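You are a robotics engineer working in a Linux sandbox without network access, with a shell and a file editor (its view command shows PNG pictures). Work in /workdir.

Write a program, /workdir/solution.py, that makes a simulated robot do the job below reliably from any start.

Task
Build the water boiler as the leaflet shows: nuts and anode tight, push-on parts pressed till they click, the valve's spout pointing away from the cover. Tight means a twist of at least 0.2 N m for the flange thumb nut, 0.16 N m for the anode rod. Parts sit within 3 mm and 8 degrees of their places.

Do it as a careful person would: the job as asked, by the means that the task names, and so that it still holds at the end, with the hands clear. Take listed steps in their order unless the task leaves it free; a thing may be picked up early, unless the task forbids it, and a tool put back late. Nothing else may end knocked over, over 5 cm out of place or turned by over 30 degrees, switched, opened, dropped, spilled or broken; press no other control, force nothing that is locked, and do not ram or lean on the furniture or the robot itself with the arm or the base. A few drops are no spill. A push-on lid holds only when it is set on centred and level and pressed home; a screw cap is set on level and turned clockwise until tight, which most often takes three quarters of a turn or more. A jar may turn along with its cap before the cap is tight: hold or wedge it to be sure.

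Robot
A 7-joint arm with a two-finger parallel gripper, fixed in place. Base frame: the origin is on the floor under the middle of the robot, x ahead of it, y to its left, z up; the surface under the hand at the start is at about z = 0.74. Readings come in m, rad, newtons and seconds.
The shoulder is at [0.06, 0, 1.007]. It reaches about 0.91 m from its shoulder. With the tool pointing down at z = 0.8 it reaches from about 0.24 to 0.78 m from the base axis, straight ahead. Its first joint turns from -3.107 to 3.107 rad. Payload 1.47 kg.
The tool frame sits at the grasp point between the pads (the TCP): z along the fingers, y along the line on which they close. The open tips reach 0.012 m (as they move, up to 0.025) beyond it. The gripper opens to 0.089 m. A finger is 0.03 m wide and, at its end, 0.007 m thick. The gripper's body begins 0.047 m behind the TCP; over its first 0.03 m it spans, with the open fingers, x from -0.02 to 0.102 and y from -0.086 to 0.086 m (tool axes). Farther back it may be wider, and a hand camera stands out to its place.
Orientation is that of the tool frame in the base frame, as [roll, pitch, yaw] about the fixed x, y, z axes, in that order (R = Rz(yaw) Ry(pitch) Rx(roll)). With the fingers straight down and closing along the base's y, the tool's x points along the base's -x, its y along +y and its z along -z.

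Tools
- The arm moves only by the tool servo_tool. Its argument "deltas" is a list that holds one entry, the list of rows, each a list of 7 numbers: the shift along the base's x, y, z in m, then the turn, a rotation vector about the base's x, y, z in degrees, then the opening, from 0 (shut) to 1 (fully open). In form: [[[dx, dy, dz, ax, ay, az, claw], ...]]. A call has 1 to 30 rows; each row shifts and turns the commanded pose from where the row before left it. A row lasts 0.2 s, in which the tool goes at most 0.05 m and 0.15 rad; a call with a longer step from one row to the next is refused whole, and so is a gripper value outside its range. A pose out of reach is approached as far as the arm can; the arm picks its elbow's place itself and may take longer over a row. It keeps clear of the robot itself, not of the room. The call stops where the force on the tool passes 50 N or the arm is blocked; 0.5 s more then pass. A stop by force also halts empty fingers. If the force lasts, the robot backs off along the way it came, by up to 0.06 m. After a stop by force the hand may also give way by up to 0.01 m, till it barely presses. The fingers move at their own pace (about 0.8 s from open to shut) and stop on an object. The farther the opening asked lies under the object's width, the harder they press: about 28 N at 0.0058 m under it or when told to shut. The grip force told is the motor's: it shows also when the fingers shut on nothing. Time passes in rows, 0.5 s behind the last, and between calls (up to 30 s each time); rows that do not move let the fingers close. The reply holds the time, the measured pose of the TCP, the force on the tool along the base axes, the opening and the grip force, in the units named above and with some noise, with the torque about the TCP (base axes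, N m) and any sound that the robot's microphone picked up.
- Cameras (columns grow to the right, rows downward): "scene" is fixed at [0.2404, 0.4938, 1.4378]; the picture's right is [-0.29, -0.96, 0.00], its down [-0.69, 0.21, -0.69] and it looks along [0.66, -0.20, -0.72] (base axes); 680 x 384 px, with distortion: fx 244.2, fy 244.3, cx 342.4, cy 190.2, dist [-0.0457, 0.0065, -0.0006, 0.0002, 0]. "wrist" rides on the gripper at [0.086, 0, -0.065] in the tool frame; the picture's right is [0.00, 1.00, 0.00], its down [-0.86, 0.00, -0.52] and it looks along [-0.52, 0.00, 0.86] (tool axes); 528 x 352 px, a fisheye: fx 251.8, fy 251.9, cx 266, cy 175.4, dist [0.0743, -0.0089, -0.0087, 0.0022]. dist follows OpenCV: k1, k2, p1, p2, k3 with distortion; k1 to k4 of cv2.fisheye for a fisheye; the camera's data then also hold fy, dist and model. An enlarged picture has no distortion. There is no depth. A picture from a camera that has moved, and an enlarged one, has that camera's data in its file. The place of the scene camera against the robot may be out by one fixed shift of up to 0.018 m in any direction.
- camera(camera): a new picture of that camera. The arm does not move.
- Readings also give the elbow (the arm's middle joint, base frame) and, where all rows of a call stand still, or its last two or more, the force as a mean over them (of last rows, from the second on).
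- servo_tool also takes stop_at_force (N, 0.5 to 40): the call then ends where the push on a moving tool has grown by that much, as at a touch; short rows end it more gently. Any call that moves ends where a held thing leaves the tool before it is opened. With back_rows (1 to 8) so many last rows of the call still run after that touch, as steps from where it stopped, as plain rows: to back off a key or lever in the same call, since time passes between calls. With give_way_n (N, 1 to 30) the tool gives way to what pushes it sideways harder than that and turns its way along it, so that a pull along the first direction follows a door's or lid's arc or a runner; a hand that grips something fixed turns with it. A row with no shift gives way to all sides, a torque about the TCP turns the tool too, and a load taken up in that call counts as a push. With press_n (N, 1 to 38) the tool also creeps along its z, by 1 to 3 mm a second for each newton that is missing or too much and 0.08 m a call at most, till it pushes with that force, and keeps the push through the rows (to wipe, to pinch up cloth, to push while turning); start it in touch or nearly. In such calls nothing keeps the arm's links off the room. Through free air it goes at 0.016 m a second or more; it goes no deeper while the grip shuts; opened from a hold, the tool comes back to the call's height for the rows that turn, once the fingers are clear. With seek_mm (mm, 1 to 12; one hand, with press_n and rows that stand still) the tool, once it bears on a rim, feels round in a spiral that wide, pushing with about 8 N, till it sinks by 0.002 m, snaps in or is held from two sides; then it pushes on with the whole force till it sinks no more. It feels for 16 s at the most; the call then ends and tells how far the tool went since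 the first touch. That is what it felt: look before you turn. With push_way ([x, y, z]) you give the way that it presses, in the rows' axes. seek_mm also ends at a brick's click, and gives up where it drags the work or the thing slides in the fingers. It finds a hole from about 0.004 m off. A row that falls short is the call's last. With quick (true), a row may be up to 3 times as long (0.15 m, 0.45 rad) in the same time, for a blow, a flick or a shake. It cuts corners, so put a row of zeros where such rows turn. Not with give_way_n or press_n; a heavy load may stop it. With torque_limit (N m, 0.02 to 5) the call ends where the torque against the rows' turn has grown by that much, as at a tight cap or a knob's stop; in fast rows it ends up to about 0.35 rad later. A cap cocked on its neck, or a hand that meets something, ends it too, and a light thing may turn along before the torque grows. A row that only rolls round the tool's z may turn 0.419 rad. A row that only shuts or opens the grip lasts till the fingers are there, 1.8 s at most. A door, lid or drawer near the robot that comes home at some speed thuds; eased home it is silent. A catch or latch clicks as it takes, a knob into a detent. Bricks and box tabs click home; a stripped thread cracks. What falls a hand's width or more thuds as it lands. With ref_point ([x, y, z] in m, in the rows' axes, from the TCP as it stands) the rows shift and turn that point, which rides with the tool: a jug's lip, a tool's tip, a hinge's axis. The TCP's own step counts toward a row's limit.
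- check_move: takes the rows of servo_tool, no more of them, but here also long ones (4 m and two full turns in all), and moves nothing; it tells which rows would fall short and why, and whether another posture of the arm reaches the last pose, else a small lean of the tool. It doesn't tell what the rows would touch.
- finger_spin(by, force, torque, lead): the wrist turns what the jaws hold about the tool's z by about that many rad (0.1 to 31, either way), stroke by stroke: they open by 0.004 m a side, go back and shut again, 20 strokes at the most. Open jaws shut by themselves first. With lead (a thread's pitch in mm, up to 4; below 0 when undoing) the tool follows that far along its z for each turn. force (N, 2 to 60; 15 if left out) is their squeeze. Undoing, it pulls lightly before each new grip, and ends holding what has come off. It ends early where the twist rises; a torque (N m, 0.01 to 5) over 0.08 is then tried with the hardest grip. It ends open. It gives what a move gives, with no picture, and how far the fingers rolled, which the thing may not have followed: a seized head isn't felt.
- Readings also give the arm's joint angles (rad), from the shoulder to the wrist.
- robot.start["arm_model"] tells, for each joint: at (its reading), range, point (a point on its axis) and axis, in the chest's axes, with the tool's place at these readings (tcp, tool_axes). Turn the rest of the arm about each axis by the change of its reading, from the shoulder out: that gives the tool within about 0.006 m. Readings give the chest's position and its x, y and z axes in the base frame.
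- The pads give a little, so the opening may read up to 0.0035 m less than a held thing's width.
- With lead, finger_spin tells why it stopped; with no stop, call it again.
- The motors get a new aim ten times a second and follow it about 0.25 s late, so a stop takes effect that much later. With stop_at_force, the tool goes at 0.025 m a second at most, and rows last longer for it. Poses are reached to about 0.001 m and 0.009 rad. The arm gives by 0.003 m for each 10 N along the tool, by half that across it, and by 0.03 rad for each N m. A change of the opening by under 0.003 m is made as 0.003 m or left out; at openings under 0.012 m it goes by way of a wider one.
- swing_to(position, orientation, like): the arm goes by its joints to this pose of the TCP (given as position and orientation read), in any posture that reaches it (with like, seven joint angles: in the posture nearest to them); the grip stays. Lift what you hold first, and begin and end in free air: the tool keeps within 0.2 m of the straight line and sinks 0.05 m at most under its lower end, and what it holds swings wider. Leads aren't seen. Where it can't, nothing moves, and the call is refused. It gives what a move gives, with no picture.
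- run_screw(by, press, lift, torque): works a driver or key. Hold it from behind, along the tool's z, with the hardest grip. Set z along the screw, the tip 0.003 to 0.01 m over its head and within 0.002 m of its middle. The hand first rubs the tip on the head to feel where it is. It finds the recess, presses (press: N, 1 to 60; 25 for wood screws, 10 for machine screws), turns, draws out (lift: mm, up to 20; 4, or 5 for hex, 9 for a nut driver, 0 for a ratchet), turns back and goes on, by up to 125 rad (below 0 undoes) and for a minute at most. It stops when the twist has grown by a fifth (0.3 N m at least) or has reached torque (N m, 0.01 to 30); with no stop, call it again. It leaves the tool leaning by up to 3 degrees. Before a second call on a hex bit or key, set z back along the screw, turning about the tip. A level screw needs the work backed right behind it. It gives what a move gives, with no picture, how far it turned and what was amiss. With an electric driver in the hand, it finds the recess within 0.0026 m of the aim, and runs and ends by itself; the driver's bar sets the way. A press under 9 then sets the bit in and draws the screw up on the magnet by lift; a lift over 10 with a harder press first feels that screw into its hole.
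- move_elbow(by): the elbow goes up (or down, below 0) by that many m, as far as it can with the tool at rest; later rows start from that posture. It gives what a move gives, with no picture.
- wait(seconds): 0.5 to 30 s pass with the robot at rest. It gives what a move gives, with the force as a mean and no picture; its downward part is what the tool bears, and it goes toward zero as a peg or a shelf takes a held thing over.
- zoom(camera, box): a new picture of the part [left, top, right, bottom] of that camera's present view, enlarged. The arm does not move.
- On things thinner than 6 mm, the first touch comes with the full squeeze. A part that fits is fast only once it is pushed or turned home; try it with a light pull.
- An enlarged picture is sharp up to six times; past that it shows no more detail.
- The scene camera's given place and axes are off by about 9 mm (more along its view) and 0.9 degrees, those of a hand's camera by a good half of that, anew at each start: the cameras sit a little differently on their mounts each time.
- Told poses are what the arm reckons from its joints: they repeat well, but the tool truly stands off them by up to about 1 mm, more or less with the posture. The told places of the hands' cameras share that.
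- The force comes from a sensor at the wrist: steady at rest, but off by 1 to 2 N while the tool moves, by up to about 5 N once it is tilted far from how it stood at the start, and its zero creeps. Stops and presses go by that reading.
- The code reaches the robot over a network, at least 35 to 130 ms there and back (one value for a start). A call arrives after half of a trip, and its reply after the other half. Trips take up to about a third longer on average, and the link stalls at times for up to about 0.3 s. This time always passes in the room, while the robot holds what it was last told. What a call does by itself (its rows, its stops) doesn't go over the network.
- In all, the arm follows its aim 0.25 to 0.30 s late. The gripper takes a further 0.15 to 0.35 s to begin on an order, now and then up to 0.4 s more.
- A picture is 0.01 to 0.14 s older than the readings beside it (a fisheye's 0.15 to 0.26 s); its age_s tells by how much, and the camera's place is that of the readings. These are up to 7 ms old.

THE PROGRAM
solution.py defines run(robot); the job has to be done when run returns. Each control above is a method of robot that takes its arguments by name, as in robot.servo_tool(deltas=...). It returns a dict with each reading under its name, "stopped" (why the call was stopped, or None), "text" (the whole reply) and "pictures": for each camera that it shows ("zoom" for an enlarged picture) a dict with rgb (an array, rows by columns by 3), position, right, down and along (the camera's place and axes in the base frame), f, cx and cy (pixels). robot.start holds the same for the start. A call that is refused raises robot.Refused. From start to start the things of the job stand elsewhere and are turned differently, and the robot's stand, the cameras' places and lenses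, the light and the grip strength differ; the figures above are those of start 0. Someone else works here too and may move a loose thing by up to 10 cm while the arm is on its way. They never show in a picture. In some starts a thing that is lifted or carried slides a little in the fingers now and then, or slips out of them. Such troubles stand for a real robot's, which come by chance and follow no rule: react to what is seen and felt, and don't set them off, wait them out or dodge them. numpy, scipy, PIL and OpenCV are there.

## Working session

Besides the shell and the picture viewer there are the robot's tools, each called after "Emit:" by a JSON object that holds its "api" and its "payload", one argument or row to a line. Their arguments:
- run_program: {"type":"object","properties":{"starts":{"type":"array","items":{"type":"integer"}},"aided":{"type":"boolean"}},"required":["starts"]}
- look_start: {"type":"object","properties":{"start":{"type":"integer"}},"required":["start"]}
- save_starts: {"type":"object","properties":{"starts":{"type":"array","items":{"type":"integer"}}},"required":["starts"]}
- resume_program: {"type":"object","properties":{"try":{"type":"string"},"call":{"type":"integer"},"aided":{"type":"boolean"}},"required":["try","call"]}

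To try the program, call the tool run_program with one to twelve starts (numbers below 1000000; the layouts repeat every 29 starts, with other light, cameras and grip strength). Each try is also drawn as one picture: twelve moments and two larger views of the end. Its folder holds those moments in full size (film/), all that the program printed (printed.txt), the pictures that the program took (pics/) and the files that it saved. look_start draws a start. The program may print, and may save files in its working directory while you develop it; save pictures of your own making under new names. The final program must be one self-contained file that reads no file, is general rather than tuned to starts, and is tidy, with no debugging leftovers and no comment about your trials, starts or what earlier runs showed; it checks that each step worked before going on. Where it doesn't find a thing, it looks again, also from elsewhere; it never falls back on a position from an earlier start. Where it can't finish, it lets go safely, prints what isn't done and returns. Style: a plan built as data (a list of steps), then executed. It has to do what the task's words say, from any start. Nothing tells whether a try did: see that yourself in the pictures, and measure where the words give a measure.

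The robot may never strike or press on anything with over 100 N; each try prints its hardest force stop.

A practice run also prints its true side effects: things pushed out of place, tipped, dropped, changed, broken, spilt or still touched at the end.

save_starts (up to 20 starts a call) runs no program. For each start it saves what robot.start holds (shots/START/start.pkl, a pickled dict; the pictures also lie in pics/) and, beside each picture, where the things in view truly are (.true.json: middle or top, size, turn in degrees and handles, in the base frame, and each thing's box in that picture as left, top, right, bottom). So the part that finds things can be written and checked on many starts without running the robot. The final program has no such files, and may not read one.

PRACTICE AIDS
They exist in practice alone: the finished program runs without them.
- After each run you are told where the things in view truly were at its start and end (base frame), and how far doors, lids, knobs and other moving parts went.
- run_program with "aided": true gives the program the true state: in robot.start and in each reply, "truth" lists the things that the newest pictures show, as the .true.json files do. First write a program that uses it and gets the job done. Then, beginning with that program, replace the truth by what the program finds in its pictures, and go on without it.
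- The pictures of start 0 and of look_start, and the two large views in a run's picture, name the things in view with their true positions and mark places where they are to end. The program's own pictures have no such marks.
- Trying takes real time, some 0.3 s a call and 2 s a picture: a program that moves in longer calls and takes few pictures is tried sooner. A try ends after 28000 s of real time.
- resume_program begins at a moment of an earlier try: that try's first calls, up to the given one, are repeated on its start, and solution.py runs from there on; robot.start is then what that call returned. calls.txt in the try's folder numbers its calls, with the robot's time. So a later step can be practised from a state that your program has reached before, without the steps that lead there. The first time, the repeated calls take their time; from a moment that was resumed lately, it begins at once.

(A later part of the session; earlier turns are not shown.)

```bash
cd /workdir && cat src/00_head.py src/10_solids.py src/20_parts.py
```

```text
"""Builds the water boiler of the leaflet with a 7-joint arm, a gripper and its wrist camera.

Things are found by their colours, measured by fitting their shapes to the edges in the
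pictures, and measured again in the fingers before they are put in their places.
Poses are 4 x 4 matrices in metres; the sizes of shapes are written in millimetres.
"""
import copy
import functools
import itertools
from dataclasses import dataclass, field

import cv2
import numpy as np
from scipy import ndimage
from scipy.optimize import least_squares
from scipy.spatial.transform import Rotation

MM = 0.001
DEG = np.pi / 180
UP = np.array([0.0, 0.0, 1.0])
TABLE_Z = 0.74


class Trouble(Exception):
    """A step did not go as planned."""


# ---------------------------------------------------------------- poses

def unit(v):
    v = np.asarray(v, float)
    return v / (np.linalg.norm(v, axis=-1, keepdims=True) + 1e-12)


def norm(v):
    return np.linalg.norm(v, axis=-1)


def wrap(angle):
    return (angle + np.pi) % (2 * np.pi) - np.pi


def heading(v):
    return np.arctan2(v[1], v[0])


def level(angle):
    """The level unit vector with this heading."""
    return np.array([np.cos(angle), np.sin(angle), 0.0])


def pose_of(position=(0, 0, 0), rotation=None):
    pose = np.eye(4)
    pose[:3, 3] = position
    if rotation is not None:
        pose[:3, :3] = rotation
    return pose


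def shift(x=0.0, y=0.0, z=0.0):
    return pose_of((x, y, z))


def turn(x=0.0, y=0.0, z=0.0):
    return pose_of(rotation=cv2.Rodrigues(np.array([x, y, z], float))[0])


def turn_about(point, rotation_vector):
    return shift(*point) @ turn(*rotation_vector) @ shift(*-np.asarray(point))


def inverse(pose):
    return pose_of(-pose[:3, :3].T @ pose[:3, 3], pose[:3, :3].T)


def apply(pose, points):
    return np.asarray(points) @ pose[:3, :3].T + pose[:3, 3]


def turn_between(start, end):
    """The rotation vector, in the base frame, that turns one pose into the other."""
    return Rotation.from_matrix(end[:3, :3] @ start[:3, :3].T).as_rotvec()


def angle_between(a, b):
    return np.arccos(np.clip(unit(a) @ unit(b), -1, 1))


def swing_onto(a, b):
    """The smallest rotation vector that takes direction a to direction b."""
    return unit(np.cross(a, b)) * angle_between(a, b)


def tilt(pose):
    """The angle of the pose's axis from upright."""
    return angle_between(pose[:3, 2], UP)


def summit(points):
    """The middle of the highest points."""
    return points[points[:, 2] > points[:, 2].max() - MM].mean(0)


def standing_at(x, y, z=TABLE_Z, yaw=0.0):
    return shift(x, y, z) @ turn(z=yaw)


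# ---------------------------------------------------------------- solids

class Lathe:
    """A turned solid: an outline of (radius, height) corners, anticlockwise, swept round z."""

    def __init__(self, colour, outline, place=None):
        self.colour = colour
        self.place = np.eye(4) if place is None else place
        self.back = np.linalg.inv(self.place)
        self.corners = np.array(outline, float) * MM
        self.steps = np.roll(self.corners, -1, axis=0) - self.corners
        self.normals = unit(self.steps[:, ::-1] * [1, -1])
        self.radius = self.corners[:, 0].max()
        self.low, self.high = self.corners[:, 1].min(), self.corners[:, 1].max()

    def hit(self, eye, rays):
        """How far along each ray the solid is first met; inf where it is missed."""
        o, d = apply(self.back, eye), rays @ self.back[:3, :3].T
        first = np.full(len(d), np.inf)
        flat_dd, flat_od, flat_oo = d[:, 0] ** 2 + d[:, 1] ** 2, d[:, :2] @ o[:2], o[:2] @ o[:2]
        near = flat_od ** 2 >= flat_dd * (flat_oo - self.radius ** 2)
        flat_dd, flat_od, rise = flat_dd[near], flat_od[near], d[near, 2]
        best = first[near]
        with np.errstate(all="ignore"):
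            for (r, z), (dr, dz) in zip(self.corners, self.steps):
                if abs(dz) < 1e-9:
                    t = (z - o[2]) / rise
                    along = (np.sqrt(flat_oo + 2 * t * flat_od + t * t * flat_dd) - r) / dr
                elif r > 0 or r + dr > 0:
                    r0, r1 = r + dr / dz * (o[2] - z), dr / dz * rise
                    a, b = flat_dd - r1 * r1, flat_od - r0 * r1
                    root = np.sqrt(b * b - a * (flat_oo - r0 * r0))
                    t = (-b - np.sign(dz) * root) / a
                    along = (o[2] + t * rise - z) / dz
                else:
                    continue
                best = np.where((t > 0) & (along >= 0) & (along <= 1) & (t < best), t, best)
        first[near] = best
        return first

    def edges(self, eye, gap):
        """Points on the rims and outlines seen from eye, with their tangents and outward normals."""
        o = apply(self.back, eye)
        found = []
        outward = unit(self.normals + np.roll(self.normals, 1, axis=0))
        for (r, z), (dr, dz), (nr, nz), (out_r, out_z) in zip(self.corners, self.steps, self.normals, outward):
            if r > 0:
                a = np.linspace(0, 2 * np.pi, max(10, int(2 * np.pi * r / gap)), endpoint=False)
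                c, s, one = np.cos(a), np.sin(a), np.ones_like(a)
                found.append(np.c_[r * c, r * s, z * one, -s, c, 0 * one, out_r * c, out_r * s, out_z * one])
            if nr > 0.9 and abs(dz) > 2 * gap:
                cosine = (nr * r + nz * (z - o[2])) / (nr * np.hypot(o[0], o[1]) + 1e-12)
                if abs(cosine) < 0.95:
                    t = np.linspace(0, 1, int(abs(dz) / gap) + 2)[1:-1, None]
                    for side in (-1, 1):
                        out = level(heading(o) + side * np.arccos(cosine))
                        rest = np.r_[unit(dr * out + dz * UP), nr * out + nz * UP]
                        found.append(np.c_[(r + t * dr) * out + (z + t * dz) * UP, np.tile(rest, (len(t), 1))])
        return placed_edges(self.place, np.vstack(found))

    def distance(self, points):
        """Distance of points from the solid's enclosing cylinder, below zero inside."""
        p = apply(self.back, points)
        return outside(np.hypot(p[..., 0], p[..., 1]) - self.radius, np.maximum(self.low - p[..., 2], p[..., 2] - self.high))

    def skin(self, gap):
        rings = []
        for (r, z), (dr, dz) in zip(self.corners, self.steps):
            for t in np.arange(0, 1, gap / np.hypot(dr, dz)):
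                a = np.linspace(0, 2 * np.pi, 4 * (int(np.pi * (r + t * dr) / 2 / gap) + 1), endpoint=False)
                rings.append(np.c_[(r + t * dr) * np.cos(a), (r + t * dr) * np.sin(a), np.full(len(a), z + t * dz)])
        return apply(self.place, np.vstack(rings))


class Block:
    """A box between two corners whose upright edges may be rounded."""

    def __init__(self, colour, low, high, rounding=0.0, place=None):
        self.colour = colour
        low, high = np.array(low, float) * MM, np.array(high, float) * MM
        self.place = (np.eye(4) if place is None else place) @ shift(*(low + high) / 2)
        self.back = inverse(self.place)
        self.half, self.rounding = np.abs(high - low) / 2, rounding * MM
        arc = np.linspace(0, np.pi / 2, 5) if rounding else [0.0]
        self.corners = np.array([np.sign(level((k + 0.5) * np.pi / 2))[:2] * (self.half[:2] - self.rounding)
                                 + self.rounding * level(a + k * np.pi / 2)[:2] for k in range(4) for a in arc])
        self.steps = np.roll(self.corners, -1, axis=0) - self.corners
        self.normals = np.c_[unit(self.steps[:, ::-1] * [1, -1]), np.zeros(len(self.steps))]
        self.faces = np.vstack([self.normals, UP, -UP])
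        self.offsets = np.r_[(self.normals[:, :2] * self.corners).sum(1), self.half[2], self.half[2]]

    def hit(self, eye, rays):
        o, d = apply(self.back, eye), rays @ self.back[:3, :3].T
        rate = d @ self.faces.T + 1e-15
        t = (self.offsets - self.faces @ o) / rate
        enter, leave = np.where(rate < 0, t, -np.inf).max(1), np.where(rate > 0, t, np.inf).min(1)
        return np.where((enter < leave) & (enter > 0), enter, np.inf)

    def edges(self, eye, gap):
        found = []

        def line(start, step, out):
            t = np.linspace(0, 1, max(1, int(norm(step) / gap)) + 2)[1:-1, None]
            found.append(np.c_[start + t * step, np.tile(np.r_[unit(step), unit(out)], (len(t), 1))])

        for k, (corner, step) in enumerate(zip(self.corners, self.steps)):
            for side in (-1, 1):
                line(np.r_[corner, side * self.half[2]], np.r_[step, 0], self.normals[k] + side * UP)
            if not self.rounding:
                line(np.r_[corner, -self.half[2]], 2 * self.half[2] * UP, self.normals[k] + self.normals[k - 1])
        return placed_edges(self.place, np.vstack(found))

    def distance(self, points):
        p = np.abs(apply(self.back, points)) - self.half
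        return outside(outside(p[..., 0] + self.rounding, p[..., 1] + self.rounding) - self.rounding, p[..., 2])

    def skin(self, gap):
        axes = [np.linspace(-h, h, int(np.ceil(2 * h / gap)) + 1) for h in self.half]
        grid = np.stack(np.meshgrid(*axes), -1).reshape(-1, 3)
        return apply(self.place, grid[(np.abs(grid) > self.half - 1e-9).any(1)])


def outside(a, b):
    """Signed distance from the corner region where both a and b are below zero."""
    return np.hypot(np.maximum(a, 0), np.maximum(b, 0)) + np.minimum(np.maximum(a, b), 0)


def placed_edges(pose, edges):
    return np.c_[apply(pose, edges[:, :3]), edges[:, 3:6] @ pose[:3, :3].T, edges[:, 6:] @ pose[:3, :3].T]


def rod(colour, radius, low, high, place=None, bevel=(0, 0)):
    """A cylinder, bevelled at its foot and top by the two sizes of bevel."""
    foot = [(radius - bevel[0], low), (radius, low + bevel[0])] if bevel[0] else [(radius, low)]
    top = [(radius, high - bevel[1]), (radius - bevel[1], high)] if bevel[1] else [(radius, high)]
    return Lathe(colour, [(0, low), *foot, *top, (0, high)], place)


def tube(colour, bore, radius, low, high, place=None, bevel=(0, 0)):
    """A ring whose bore is bevelled at its foot and top by the two sizes of bevel."""
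    foot = [(bore, low + bevel[0]), (bore + bevel[0], low)] if bevel[0] else [(bore, low)]
    top = [(bore + bevel[1], high), (bore, high - bevel[1])] if bevel[1] else [(bore, high)]
    return Lathe(colour, [*foot, (radius, low), (radius, high), *top], place)


def cup(colour, bore, depth, radius, high, bevel):
    """A cap that is open at its foot; its mouth and its top are bevelled by the two sizes of bevel."""
    return Lathe(colour, [(0, depth), (bore, depth), (bore, bevel[0]), (bore + bevel[0], 0), (radius, 0),
                          (radius, high - bevel[1]), (radius - bevel[1], high), (0, high)])


def hole(radius, height, place=None, colour="hole"):
    """The mouth of a hole in a top face."""
    return Lathe(colour, [(0, height - 0.1), (radius, height + 0.05), (0, height + 0.05)], place)


def at(x, y, z=0.0):
    return shift(x * MM, y * MM, z * MM)


class Shape:
    """Solids that make up one rigid thing."""

    def __init__(self, *solids):
        self.solids = solids
        self.skins = [s.skin(max(3 * MM, 0.1 * np.ptp(s.skin(0.05), axis=0).max())) for s in solids]
        self.skin = np.vstack(self.skins)
        self.middle = (self.skin.min(0) + self.skin.max(0)) / 2
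        self.reach = norm(self.skin - self.middle).max()
        self.is_round = all(isinstance(s, Lathe) and np.allclose(s.place, np.eye(4)) for s in solids)

    def cast(self, pose, eye, rays):
        """For rays from eye: how far the first solid is, and its index (-1 where none is met)."""
        eye, rays = apply(inverse(pose), eye), rays @ pose[:3, :3]
        far, which = np.full(len(rays), np.inf), np.full(len(rays), -1)
        near = norm(np.cross(rays, self.middle - eye)) < self.reach * 1.02
        if near.any():
            hits = np.array([s.hit(eye, rays[near]) for s in self.solids])
            far[near] = hits.min(0)
            which[near] = np.where(np.isfinite(hits.min(0)), hits.argmin(0), -1)
        return far, which

    def from_above(self, pose, places):
        """The height of the top over each (x, y), and the index of the solid there; 0 and -1 beside the shape."""
        eye = apply(pose, self.middle) + 30 * UP
        rays = unit(np.c_[places, np.full(len(places), pose[2, 3])] - eye)
        far, which = self.cast(pose, eye, rays)
        return np.where(which < 0, 0, eye[2] + np.minimum(far, 99) * rays[:, 2]), which

    def joined(self, other, pose):
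        """This shape with another one fixed to it."""
        added = [copy.copy(solid) for solid in other.solids]
        for solid in added:
            solid.place, solid.back = pose @ solid.place, solid.back @ inverse(pose)
        return Shape(*self.solids, *added)

    def edges(self, pose, eye, gap):
        eye = apply(inverse(pose), eye)
        return placed_edges(pose, np.vstack([s.edges(eye, gap) for s in self.solids]))

    def distance(self, pose, points):
        points = apply(inverse(pose), points)
        return np.min([s.distance(points) for s in self.solids], axis=0)


# ---------------------------------------------------------------- the hand

def tip_depth(width):
    """How far the finger tips reach beyond the TCP; they swing on an arc as they close."""
    return np.sqrt(0.055 ** 2 - (width / 2 - 0.009) ** 2) - 0.0299


def hand_solids(width):
    """The fingers, knuckles, body, camera and wrist in the tool frame, at an opening."""
    half, tip = width / MM / 2, tip_depth(width) / MM
    solids = []
    for s in (-1, 1):
        solids += [Block("finger", (-16.2, s * (half - 0.2), tip - 43), (16.2, s * (half + 7.2), tip + 0.2)),
                   Block("finger", (-10, s * half, tip - 43), (10, s * (half + 14), tip - 9)),
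                   Block("link", (-15, s * (half + 1), tip - 75), (15, s * (half + 21), tip - 39)),
                   Block("link", (-10, s * (half + 10), -85), (10, s * (half + 35), tip - 50)),
                   Block("link", (-9, s * 50, -90), (9, s * (half * 0.65 + 58), tip - 62))]
    return solids + [Block("body", (-20, -52, -100), (32, 52, -47)), Block("body", (-38, -52, -190), (38, 52, -100)),
                     Block("body", (-58, -19, -122), (-30, 19, -82)), Block("unseen", (38, -8, -130), (80, 8, -90)),
                     Block("unseen", (72, -17, -102), (112, 17, -62)), rod("unseen", 43, -300, -190)]


class Hand:
    """The hand at an opening: what its camera sees of it, and points on its tips, fingers and the rest."""

    def __init__(self, width):
        solids = hand_solids(width)
        self.shape = Shape(*[s for s in solids if s.colour != "unseen"])
        self.fingers = np.vstack([s.skin(4 * MM) for s in solids if s.colour == "finger"])
        self.rest = np.vstack([s.skin(11 * MM) for s in solids if s.colour != "finger"])
        self.tips = np.array([(x, side * (width / 2 + y), tip_depth(width))
                              for x in np.linspace(-16, 16, 9) * MM for y in (0, 7 * MM) for side in (-1, 1)])


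def hand_at(width, known=functools.lru_cache(maxsize=200)(Hand)):
    return known(round(2 * width / MM) * MM / 2)


# ---------------------------------------------------------------- the things on the table

FLANGE, ANODE_BOSS, LAMP_HOLDER, HOT_PIPE, COLD_PIPE = (-70, 0), (52, 20), (52, -60), (122, 50), (122, -50)
BOLT_SQUARE = [(-42, -42), (42, 42), (-42, 42), (42, -42)]
STUDS = [(FLANGE[0] + x, FLANGE[1] + y) for x, y in BOLT_SQUARE]

SHAPES = {
    "tank": Shape(
        Block("white", (-160, -90, 0), (160, 90, 100), 24.7), hole(20.7, 100, at(*FLANGE)),
        tube("steel", 30.9, 33.8, 100.15, 105, at(*FLANGE)),
        tube("steel", 8.4, 13.9, 100.15, 107, at(*ANODE_BOSS)), hole(8.3, 106.8, at(*ANODE_BOSS)),
        tube("black", 7, 9.9, 100.15, 110, at(*LAMP_HOLDER)), hole(6.9, 109.8, at(*LAMP_HOLDER), "black"),
        *[rod("copper", 9.9, 100.15, 134, at(*pipe), (0, 1.6)) for pipe in (HOT_PIPE, COLD_PIPE)],
        *[rod("steel", 6.8, 100.15, 112.3, at(*stud)) for stud in STUDS],
        *[rod("steel", 3.95, 112.45, 144, at(*stud), (0, 1)) for stud in STUDS]),
    "gasket": Shape(tube("black", 21.55, 28.9, 0, 12, None, (0, 1.9))),
    "element": Shape(
        Block("steel", (-56, -56, 69.3), (56, 56, 72.3)), rod("copper", 17, 0, 69.1), rod("brass", 16.9, 72.45, 94.3),
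        hole(3.7, 94.3), *[hole(4.8, 72.3, at(*bolt)) for bolt in BOLT_SQUARE]),
    "bush": Shape(tube("brown", 4.9, 8.85, 0.3, 12)),
    "nut": Shape(tube("brass", 4.4, 13.3, 4.4, 14), tube("brass", 4.4, 8, 0, 4.25), hole(4.3, 13.8)),
    "anode": Shape(rod("zinc", 7.5, 0, 76, None, (1.5, 0)), rod("brass", 14.6, 76.15, 89)),
    "thermostat": Shape(rod("copper", 3, 0, 85, None, (1, 0)), rod("grey", 18.5, 85.15, 105, None, (0, 1)),
                        rod("steel", 3.7, 105.15, 137, None, (0, 0.8))),
    "anode cap": Shape(cup("green", 15.3, 23, 19, 26, (1.5, 1.8))),
    "cover": Shape(Block("grey", (-62.8, -62.8, 0), (62.8, 62.8, 64.5)), rod("grey", 24, 64.65, 78), hole(5.6, 78)),
    "lamp": Shape(rod("black", 5.5, 0, 10, None, (1, 0)), rod("orange", 8.8, 10.15, 25, None, (0, 3))),
    "knob": Shape(cup("black", 4, 11, 17.1, 18, (1.8, 2.7))),
    "blue collar": Shape(tube("blue", 10.8, 18, 0, 11, None, (0.9, 1))),
    "red collar": Shape(tube("red", 10.8, 18, 0, 11, None, (0.9, 1))),
    "pipe cap": Shape(cup("white", 10.3, 19, 15.1, 26, (2, 3))),
    "valve": Shape(rod("brass", 15, 0, 42, None, (0, 1.5)), rod("black", 10.9, 42.15, 56, None, (0, 2)),
                   rod("brass", 4.4, 14, 30, at(0, 0, 31.5) @ turn(y=90 * DEG))),
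    "rack": Shape(Block("wood", (-89, -27.5, 0), (89, 27.5, 90)),
                  hole(3.5, 90, at(-59.4, 0)), hole(8, 90, at(5.4, 0)), hole(6, 90, at(62.4, 0))),
    "stand": Shape(Block("wood", (-50, -50, 0), (50, 50, 75)), hole(20, 75)),
    "leaflet": Shape(Block("white", (0, -211, 0), (1.5, 211, 300), place=turn(y=25 * DEG)),
                     Block("table", (-14, -211, 0), (-0.5, 211, 0.1))),
}

# How a thing can lie: the angle of its axis from upright and its roll about that axis, in degrees.
UPRIGHT, UPSIDE_DOWN, ON_SIDE = (0, 0), (180, 0), (90, 0)
RESTS = {
    "element": [UPRIGHT, (60.5, 0), (150.6, 0), UPSIDE_DOWN],
    "anode": [(84.6, 0), UPSIDE_DOWN],
    "thermostat": [ON_SIDE, (79.7, 0)],
    "valve": [(90, 70), (90, -70), UPRIGHT, UPSIDE_DOWN],
    **dict.fromkeys(["nut", "anode cap", "cover", "lamp", "knob", "pipe cap"], [UPRIGHT, ON_SIDE, UPSIDE_DOWN]),
    **dict.fromkeys(["gasket", "bush", "blue collar", "red collar"], [UPRIGHT, ON_SIDE]),
    **dict.fromkeys(["tank", "rack", "stand", "leaflet"], [UPRIGHT]),
}


def resting(shape, rest):
    """The pose of a thing that lies in this way on the plane z = 0, with its middle over the origin."""
    pose = turn(y=rest[0] * DEG) @ turn(z=rest[1] * DEG)
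    middle = apply(pose, shape.middle * UP)
    return shift(-middle[0], -middle[1], -apply(pose, shape.skin)[:, 2].min()) @ pose
```

```bash
cd /workdir && cat src/80_build.py
```

```text
# ---------------------------------------------------------------- taking and setting down

SQUEEZE, GASKET_SQUEEZE = 0.008, 0.015
SQUEEZED_GASKET = Shape(tube("black", 21.65, 28.9, 0, 12, np.diag([1, 0.775, 1, 1]), (0.6, 1.9)))
EASY = 7   # the cost above which a part is rather moved first than taken as it lies
DROPS = (0, 0.004, 0.008, 0.012, 0.018)   # a small part that is turned over has to be let go above the table


def lying_poses(thing):
    """The ways to lay a thing on its side that are nearest to how it lies now."""
    slopes = [slope for slope, _ in RESTS[thing.kind] if 45 < slope < 100]
    slope, roll = min(slopes, key=lambda s: abs(s * DEG - tilt(thing.pose))), heading(thing.pose[2, :2] * [-1, 1]) / DEG
    rolls = (roll, 90 * round(roll / 90)) if abs(thing.pose[2, 2]) < 0.95 else (90, -90, 180, 0)
    poses = [resting(thing.shape, (slope, roll)) for roll in rolls]
    return [pose for pose in poses if pose[2, 3] < min(p[2, 3] for p in poses) + 3 * MM]


class Handler(Pilot):
    """Takes things, watches how they sit in the fingers, and moves them about on the table."""

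    def take(self, thing, grasp):
        arm, scene = self.arm, self.scene
        thing.misses.append(thing.pose @ inverse(grasp.grip))
        thing.disturbed, arm.opening = True, grasp.opening
        self.travel(shift(z=APPROACH) @ thing.pose @ inverse(grasp.grip))
        arm.weigh()
        picture = arm.look(ball(thing.middle, 1.1 * thing.shape.reach + 0.008))
        if picture.sees(thing.skin[::7], scene.solids(thing)).mean() > 0.4:
            seen, trust = measure([picture], thing, thing.pose, scene.solids(thing), 4)
            if trust < 0.35:
                thing.trust = 0.0
                raise Trouble(f"the {thing.kind} is no longer where it was")
            pads = apply(inverse(grasp.grip), 0.018 * UP)
            slide = (apply(seen, pads) - apply(thing.pose, pads)) * [1, 1, 0]
            thing.pose = shift(*slide) @ turn_about(apply(thing.pose, pads), turn_between(thing.pose, seen) * UP) @ thing.pose
        tool = thing.pose @ inverse(grasp.grip)
        self.glide(shift(z=0.045) @ tool, rest=0)
        if not arm.move(tool, step=0.005, stop_at_force=7) and arm.pose[2, 3] - tool[2, 3] > 2 * MM:
            raise Trouble(f"the fingers met something on the way to the {thing.kind}")
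        arm.fingers(grasp.width - (GASKET_SQUEEZE if thing.kind == "gasket" else SQUEEZE))
        arm.rows([STILL])
        if arm.reply["finger_force"] < 0.8 or (thing.kind != "gasket" and abs(arm.width + MM - grasp.width) > 3.5 * MM):
            arm.fingers(max(grasp.opening, arm.width + RELEASE_GAP))
            raise Trouble(f"the fingers did not close on the {thing.kind} as they should")
        self.held, self.grip, self.span = thing, inverse(arm.pose) @ thing.pose, grasp.width
        self.grip[1, 3] = grasp.grip[1, 3]
        if not arm.move(shift(z=0.01) @ arm.aim, step=0.005, rest=0, stop_at_force=10):
            self.check_hold()
            if "force" in (arm.stopped or ""):
                self.release()
                raise Trouble(f"the {thing.kind} is stuck")
        thing.misses.pop()

    def held_solid(self):
        """The held part's shape and its pose in the tool frame."""
        if self.held.kind == "gasket" and self.span > 0.03:
            return SQUEEZED_GASKET, self.grip @ turn(z=heading(self.grip[1, :3]) - np.pi / 2)
        return self.held.shape, self.grip

    def look_at_held(self, *also):
        """Sees how the part sits in the fingers, as it may have slid or swung; the picture holds other points too."""
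        arm, (shape, grip) = self.arm, self.held_solid()
        arm.weigh()
        self.check_hold()
        picture = arm.look(np.vstack([apply(arm.pose @ grip, ball(shape.middle, shape.reach + 0.008)), *also]))
        seen = fit_held(picture, shape, picture.tool @ grip, self.scene.solids(self.held), self.scene.inland > 0)
        self.grip = inverse(picture.tool) @ seen @ inverse(grip) @ self.grip
        return picture

    def release(self):
        arm, thing = self.arm, self.held
        arm.relax()
        thing.pose, self.held = arm.pose @ self.grip, None
        arm.fingers(self.span + RELEASE_GAP)

    def leave(self, thing):
        """Rises till the fingers are clear of a thing."""
        tips = apply(self.arm.pose, hand_at(self.arm.opening).tips)
        self.rise(max(0.04, thing.skin[:, 2].max() + 0.012 - tips[:, 2].min()))

    def lower(self, depth, force=5):
        """Goes down by up to depth, till something is touched."""
        self.arm.move(shift(z=-depth) @ self.arm.aim, step=0.005, rest=0, free=False, stop_at_force=force)
        self.check_hold()

    def set_down(self, target):
        thing = self.held
        self.travel(shift(z=0.025) @ target @ inverse(self.grip))
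        self.look_at_held()
        tool = shift(z=0.01) @ target @ inverse(self.grip)
        if np.isfinite(self.scene.relief(thing).crowding(tool, self.span + RELEASE_GAP)) and self.arm.kinematics.solve(tool) is not None:
            self.glide(tool, rest=0)
        self.lower(min(0.04, apply(self.arm.pose, hand_at(self.span).tips)[:, 2].min() - TABLE_Z - MM), 4)
        self.release()
        thing.pose = shift(z=TABLE_Z - apply(target, thing.shape.skin)[:, 2].min()) @ target
        self.leave(thing)

    def resting_places(self, thing):
        """Lists of poses on the table to which a thing might be moved, the most useful first."""
        spots, spins = self.scene.free_spots(thing), np.arange(0, 360, 30) * DEG
        if thing.kind not in PEGS and tilt(thing.pose) < 125 * DEG:
            for drop, spot in itertools.product(DROPS, spots[:4]):
                yield [standing_at(*spot, TABLE_Z + drop, yaw) for yaw in spins]
            if tilt(thing.pose) < 20 * DEG:
                return
        judge = GraspPlanner(self.arm, self.scene.relief(thing), thing, [])
        for drop, lying in itertools.product(DROPS, lying_poses(thing)):
            from_head = inverse(shift(*apply(lying, head_of(thing.kind).high * UP) + 0.03 * UP) @ hand_down(np.pi, 50 * DEG)) @ lying
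            poses = [[standing_at(*spot, TABLE_Z + drop, yaw) @ lying for yaw in spins] for spot in spots]
            costs = np.array([[judge.cost_at(pose, from_head, 0.05) + 0.1 * k for pose in row] for k, row in enumerate(poses)])
            for row in sorted(range(len(spots)), key=lambda row: costs[row].min()):
                yield [poses[row][k] for k in np.argsort(costs[row]) if costs[row, k] <= costs[row].min() + 0.7]
        as_it_lies = shift(*-thing.middle[:2], -thing.skin[:, 2].min()) @ thing.pose
        for drop, spot in itertools.product(DROPS, spots[:4]):
            yield [standing_at(*spot, TABLE_Z + drop, yaw) @ as_it_lies for yaw in spins]

    def restage(self, thing):
        """Moves a thing to a free spot where it is easier to take; returns False if it cannot be taken."""
        relief = self.scene.relief(thing)
        if GraspPlanner(self.arm, relief, thing, [thing.pose], (-60, 60)).best():
            for targets in self.resting_places(thing):
                grasp = GraspPlanner(self.arm, relief, thing, targets).best()
                if grasp:
                    self.take(thing, grasp)
                    self.set_down(grasp.target)
                    return True
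        return False

    def draw_out(self, thing):
        """Slides a thing that cannot be gripped into the open, under the shut fingers; returns whether there is a way."""
        arm, relief, tips = self.arm, self.scene.relief(thing), hand_at(0).tips
        judge, skin = GraspPlanner(arm, relief, thing, []), thing.skin
        top, goal = summit(skin), np.r_[self.scene.free_spots(thing)[0], TABLE_Z]
        ways = sorted((0.05 * level(angle * DEG) for angle in range(0, 360, 20)), key=lambda way: 5 * norm(top + way - goal) + sum(
            (relief.room(skin + share * way, margin) < -3 * MM).mean() * weight for share in (0.3, 1) for margin, weight in ((2, 9), (20, 1))))
        leans = [0 * UP] + [lean * DEG * level(angle * DEG) for lean in (15, 30, 45) for angle in range(0, 360, 45)]
        tools = [shift(*top) @ turn(*lean) @ hand_down(yaw * DEG) for lean in leans for yaw in range(0, 360, 20)]
        tools = [shift(*top + summit(-apply(tool, tips))) @ tool for tool in tools]
        for way, tool in itertools.product(ways[:4], tools):
            if all(np.isfinite(judge.cost_at(shift(*share * way) @ tool, np.eye(4), 0)) for share in (0, 0.5, 1)):
                thing.disturbed, arm.opening = True, 0.0
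                self.travel(shift(z=0.02) @ tool)
                arm.weigh()
                self.lower(0.026, 2)
                arm.relax()
                arm.rows([np.r_[way / 12, 0, 0, 0]] * 12, press_n=3, push_way=[0, 0, -1], stop_at_force=10)
                arm.lose_aim()
                self.rise(0.04)
                return True
        return False

    def put_aside(self):
        """Sets the held part down on the table in any way that its grip allows."""
        thing, relief = self.held, self.scene.relief(self.held)
        for targets in [*self.resting_places(thing), [thing.pose]]:
            raised = [shift(z=0.003) @ target for target in targets]
            cost, target = GraspPlanner(self.arm, relief, thing, raised).best_target(self.grip, self.span)
            if np.isfinite(cost):
                return self.set_down(shift(z=-0.003) @ target)
        raise Trouble(f"no place was found for the {thing.kind}")

    def recover(self):
        """Gets the hand clear and empty after a trouble."""
        for _ in range(3):
            try:
                if "robot's body" in self.arm.reply["text"] and self.arm.joints[0] > 1.5:
                    self.arm.move(turn_about(self.scene.shoulder, -3 * DEG * UP) @ shift(z=0.02) @ self.arm.aim, stop_at_force=15)
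                self.arm.move(shift(z=0.04) @ self.arm.aim, step=0.01, stop_at_force=15)
                self.check_hold()
                return self.held and self.put_aside()
            except Trouble as trouble:
                print(f"While getting clear: {trouble}.")
        if self.held:
            self.arm.move(shift(z=-0.3) @ self.arm.aim, step=0.01, free=False, stop_at_force=5)
            self.release()
            self.arm.move(shift(z=0.06) @ self.arm.aim)


# ---------------------------------------------------------------- building

ATTEMPTS, SAME_TROUBLES = 10, 5
HARDEST_PRESS = 45


class Builder(Handler):
    """Carries out the steps of the plan."""

    def planner(self, step, thing):
        targets = [self.scene.tank.pose @ step.pose(step.loose, 2 * np.pi * k / step.turns) for k in range(step.turns)]
        slant = (-50 if step.part in PEGS else -20, 20)
        return GraspPlanner(self.arm, self.scene.relief(thing), thing, targets, slant, (step.entry + HOVER - step.loose) * MM)

    def fetch(self, step, thing):
        """Takes the part in a way that it can be put in its place; returns its pose there."""
        scene, moved_away, restaged = self.scene, [thing], 0
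        while True:
            if not self.locate(thing):
                self.uncover(thing)
            grasp = self.planner(step, thing).best()
            if (grasp.cost > EASY and not restaged if grasp else restaged < 4) and self.restage(thing):
                restaged += 1
            elif grasp:
                self.take(thing, grasp)
                return grasp.target
            else:
                gaps = {t: t.shape.distance(t.pose, thing.skin).min() - (t.skin[:, 2].max() - TABLE_Z) / 2
                        for t in scene.things if t.trust and t.kind in PARTS and t not in moved_away}
                in_the_way = (t for t in sorted(gaps, key=gaps.get) if gaps[t] < 0.035)
                moved_away.append(next((t for t in in_the_way if self.locate(t) and self.restage(t)), None))
                if not moved_away[-1] and (moved_away.count(None) > 2 or not self.locate(thing) or not self.draw_out(thing)):
                    raise Trouble(f"no way was found to take the {step.part}")

    def uncover(self, thing):
        """Looks for a missing part under the larger ones, beginning with those that seem to lie oddly."""
        larger = [t for t in self.scene.things if t.trust and t.kind in PARTS and t.shape.reach > thing.shape.reach]
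        for other in sorted(larger, key=lambda t: t.trust + t.disturbed)[:3]:
            last, spot = thing.pose, other.middle
            if self.locate(other) and self.restage(other):
                thing.pose, thing.trust = standing_at(*spot[:2]), 0.0
                if self.locate(thing, 1):
                    return
                thing.pose = last
        raise Trouble(f"the {thing.kind} was not found")

    def clear_round_tank(self, step):
        """Moves the parts that the hand could no longer get at once this step is done."""
        scene, tank = self.scene, self.scene.tank
        coming = SHAPES[step.part], tank.pose @ step.pose(step.home)
        for thing in scene.things:
            if thing.trust and thing.kind in PARTS - {step.part} and norm(thing.middle[:2] - coming[1][:2, 3]) < 0.2:
                relief = Relief(scene.ground, [coming, *scene.solids(thing, lost=True)])
                if not GraspPlanner(self.arm, relief, thing, [thing.pose], (-30, 30)).best() and self.locate(thing):
                    self.restage(thing)

    def look_at_tank(self, step, others):
        """The tank's pose as seen from where the hand is; the scene follows if it has been pushed a little."""
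        tank, mouth = self.scene.tank, step.pose(step.entry)[:3, 3]
        picture = self.arm.look(ball(apply(tank.pose, mouth * [1, 1, 0] + 0.11 * UP), 0.11))
        fits = [fit_shape([picture], tank.shape, tank.pose, play, None, others, mouth)
                for play in ((2, 2, 1, 0.1, 0.1, 0.3), (9, 9, 1, 0.1, 0.1, 3))]
        pose, share = fits[fits[1][1] > fits[0][1] + 0.05]
        if share < 0.4:
            tank.trust = 0.0
            raise Trouble("the tank is no longer where it was")
        if norm(apply(pose, tank.shape.skin) - tank.skin).max() > 3.5 * MM:
            tank.pose = standing_at(*pose[:2, 3], tank.pose[2, 3], heading(pose[:3, 0]))
        return pose

    def sight(self, step):
        """Measures the held part and what takes it in one picture; returns the tank's pose to go by."""
        tank = self.scene.tank
        picture = self.look_at_held(ball((tank.pose @ step.pose(step.entry - 10))[:3, 3], 0.04))
        shape, grip = self.held_solid()
        others = [(shape, picture.tool @ grip)]
        pose = self.look_at_tank(step, others)
        socket = [s for s in tank.shape.solids if norm(s.place[:2, 3] / MM - step.place) < 1]
        others.append((Shape(*[s for s in tank.shape.solids if s not in socket]), pose))
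        return fit_shape([picture], Shape(*socket), pose, (0.8, 0.8, 0, 0, 0, 0), picture.camera, others)[0]

    def insert(self, step, target):
        """Lowers the held part into its place, feeling for the way where it catches."""
        arm, tank = self.arm, self.scene.tank.pose

        def tool(height):
            return tank @ step.pose(height, yaw) @ inverse(self.grip)

        def foot():
            return (inverse(tank) @ arm.pose @ self.grip)[2, 3] / MM

        yaw = self.turn_on_tank(step, target)
        for _ in range(4):
            self.travel(tool(step.entry + HOVER))
            grip, tank = self.grip, self.sight(step)
            if norm(turn_between(grip, self.grip)) > 7 * DEG:
                cost, target = self.planner(step, self.held).best_target(self.grip, self.span)
                if not np.isfinite(cost):
                    raise Trouble(f"the {step.part} has swung in the fingers")
                yaw = self.turn_on_tank(step, target)
                continue
            self.glide(tool(step.entry + 12), tool(step.entry + 4), step=0.01)
            seeks = 0
            while seeks < 3:
                before = foot()
                self.lower((before - step.home + 4) * MM)
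                if step.has_entered(foot()) or before - 1.5 < foot() < step.captive:
                    return step.has_entered(foot())
                if foot() > before - 1.5:
                    arm.rows([STILL] * 10, press_n=8, seek_mm=3, push_way=[0, 0, -1])
                    self.check_hold()
                    seeks += 1 if foot() < before - 2 else 2
                arm.relax()
            self.rise((step.entry + HOVER - foot()) * MM)
        raise Trouble(f"the {step.part} did not go into its place")

    def turn_on_tank(self, step, pose):
        """The allowed turn of a part about its axis that is nearest to its pose."""
        pitch = 2 * np.pi / step.turns
        return pitch * round(heading((inverse(self.scene.tank.pose) @ pose)[:3, 0]) / pitch)

    def has_clicked(self):
        return "snap" in self.arm.heard or "click" in self.arm.heard

    def press(self):
        """Presses straight down, harder and harder, till the part clicks or slides in the fingers."""
        arm, start, aside = self.arm, self.arm.pose[2, 3], np.zeros(2)
        for _ in range(20):
            if self.has_clicked() or arm.push[2] > HARDEST_PRESS or start - arm.pose[2, 3] > (4 if self.held else 12) * MM:
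                break
            yielding = (arm.push * GIVE)[:2]
            arm.nudge(np.r_[yielding, -np.clip((HARDEST_PRESS - arm.push[2]) / 5, 1.3, 2.5) * MM])
            aside = np.zeros(2) if arm.stopped else aside + yielding
        arm.nudge(np.r_[-aside, max(arm.push[2], 0) * GIVE[2]])
        arm.relax()

    def come_over(self, thing, height, opening):
        """Brings the tool over a part in its place; returns its pose with the tips that high over the part's foot."""
        arm, relief = self.arm, self.scene.relief(thing)
        tips, outward = apply(thing.pose, height * UP), self.polar(thing.middle)[1]
        tools = [shift(*tips) @ hand_down(outward + yaw * DEG) @ shift(z=-tip_depth(opening)) for yaw in range(-150, 151, 15)]
        tools.sort(key=lambda tool: min(relief.crowding(tool, opening), 9) + 0.3 * norm(turn_between(arm.pose, tool)))
        tool = next((tool for tool in tools if arm.kinematics.solve(shift(z=0.04) @ tool) is not None), None)
        if tool is None:
            raise Trouble(f"the {thing.kind} is out of reach")
        arm.fingers(opening)
        self.travel(shift(z=0.04) @ tool)
        arm.weigh()
        return tool

    def looks_home(self, step, thing):
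        """Looks from where the hand is whether a part sits as it should in the end."""
        tank, home = self.scene.tank, step.pose(step.home, self.turn_on_tank(step, thing.pose))
        self.arm.fingers(max(self.arm.opening, 0.05))
        seat = self.look_at_tank(step, [(thing.shape, thing.pose)])
        picture, others = self.arm.look(ball(thing.middle, thing.shape.reach + 0.025)), [(tank.shape, seat)]
        thing.pose, axes = seat @ home, turn(z=heading(thing.middle - picture.eye))
        pose, share = fit_shape([picture], thing.shape, thing.pose, (0.02, 1, 5, 2, 2, 4), axes, others)
        trust = trust_from(share, colour_match([picture], thing.shape, pose, others))
        return trust > 0.3 and abs(pose[2, 3] - thing.pose[2, 3]) < 3 * MM and tilt(pose) < 6 * DEG

    def height_on_place(self, step, thing):
        """Studies a part that was last seen near its place; returns how high it sits there, or infinity if it does not."""
        tank = self.scene.tank

        def foot():
            return (inverse(tank.pose) @ thing.pose)[:3, 3] / MM

        if thing.pose is None or norm(foot()[:2] - step.place) > 20:
            return np.inf
        yaw = self.turn_on_tank(step, thing.pose)
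        thing.pose, *seeds = (tank.pose @ step.pose(height, yaw) for height in (step.captive, step.entry, step.loose, step.home))
        is_on = self.study(thing, *seeds) and norm(foot()[:2] - step.place) < 6 and tilt(thing.pose) < 8 * DEG
        return foot()[2] if is_on else np.inf

    def spout_error(self, step, thing):
        """Looks from above by how much the valve on its pipe is turned from where it should point."""
        picture = self.view_closely(thing, 0, 0)
        if not picture:
            raise Trouble("the valve cannot be seen from above")
        pose = self.look_at_tank(step, [(thing.shape, thing.pose)]) @ step.pose(step.loose)
        pose = fit_shape([picture], Shape(*thing.shape.solids[:2]), pose, (1, 1, 3, 0, 0, 0))[0]
        error = spout_turn(picture, pose)
        thing.pose = pose @ turn(z=error)
        return error

    def align(self, step, thing):
        """Turns the valve by its cap till the spout points away from the cover."""
        arm, cap = self.arm, head_of(thing.kind)
        for _ in range(3):
            error = self.spout_error(step, thing)
            if abs(error) < 2.5 * DEG:
                return
            arm.move(self.come_over(thing, cap.high - 0.01, 2 * cap.radius + 0.012), step=0.005, stop_at_force=7)
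            arm.fingers(2 * cap.radius - SQUEEZE)
            arm.move(arm.aim @ turn(z=error), free=False, torque_limit=0.3)
            arm.fingers(2 * cap.radius + RELEASE_GAP)
            self.leave(thing)

    def screw(self, step, thing):
        arm, head = self.arm, head_of(thing.kind)
        tool = self.come_over(thing, head.high - 0.009, 2 * head.radius + 0.012)
        arm.move(tool, step=0.005, stop_at_force=7)
        for _ in range(6):
            arm.call("finger_spin", by=31, lead=step.pitch, torque=step.torque)
            arm.lose_aim()
            arm.opening = arm.width
            if arm.width < 2 * head.radius:
                raise Trouble(f"the {step.part} is not on its thread")
            if "rose to the torque" in (arm.stopped or ""):
                return
        raise Trouble(f"the {step.part} did not get tight")

    def press_home(self, step, thing):
        height, opening = PRESS_SPOTS.get(thing.kind, (2 * thing.shape.middle[2], 0.0))
        self.come_over(thing, height, opening)
        self.lower(0.05)
        self.press()
        if not self.has_clicked():
            raise Trouble(f"the {step.part} did not click")

    def put_on(self, step, thing):
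        """Takes a part to its place and lets it go there, pressing it home first where the grip is fit for that."""
        if step.part == "cover":
            self.clear_round_tank(step)
        target = self.fetch(step, thing)
        self.arm.heard = ""
        entered = self.insert(step, target)
        if entered and step.fastening == "click" and not step.has_spout and tilt(self.arm.pose) > 155 * DEG:
            self.press()
        self.release()
        self.leave(thing)
        if not entered and not step.has_entered(self.height_on_place(step, thing)):
            raise Trouble(f"the {step.part} is caught on its way")

    def attempt(self, step, thing, afresh):
        """One go at a step. A part that is on its place already is left there, unless it is to be put on afresh."""
        scene = self.scene
        if not scene.tank.trust and not self.locate(scene.tank):
            raise Trouble("the tank was not found")
        if not step.has_entered(self.height_on_place(step, thing)) or afresh:
            self.put_on(step, thing)
        if step.has_spout:
            self.align(step, thing)
        if step.fastening == "screw":
            self.screw(step, thing)
            self.leave(thing)
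        elif step.fastening == "click" and not self.has_clicked():
            self.press_home(step, thing)
            self.leave(thing)
        if not self.looks_home(step, thing) and self.height_on_place(step, thing) > step.home + 3.5:
            raise Trouble(f"the {step.part} does not sit as it should")
        if step.has_spout and abs(self.spout_error(step, thing)) > 6 * DEG:
            raise Trouble("the spout does not point away from the cover")
        scene.things.remove(thing)
        scene.tank.shape = scene.tank.shape.joined(thing.shape, step.pose(step.home, self.turn_on_tank(step, thing.pose)))

    def persist(self, name, action):
        """Repeats an action till it goes through, or till the troubles get too many; returns whether it went through."""
        troubles = []
        while len(troubles) < ATTEMPTS and all(troubles.count(trouble) < SAME_TROUBLES for trouble in troubles):
            try:
                action(len(troubles))
                return True
            except Exception as trouble:
                print(f"{name}: {trouble}.")
                troubles.append(str(trouble))
                self.recover()
        return False

    def build(self, step):
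        thing = max(self.scene.of_kind(step.part), key=lambda t: t.trust)
        return self.persist(step.part, lambda count: self.attempt(step, thing, afresh=count % 3 == 2))

    def withdraw(self):
        self.arm.move(shift(z=0.05) @ self.arm.aim, stop_at_force=15)


def run(robot):
    builder, steps = Builder(robot), list(PLAN)
    if builder.persist("survey", lambda count: builder.survey(count * 7 * DEG)):
        while steps and builder.build(steps[0]):
            print(f"The {steps.pop(0).part} is in place.")
    builder.withdraw()
    print("Not done: " + ", ".join(step.part for step in steps) if steps else "The boiler is built.")
```

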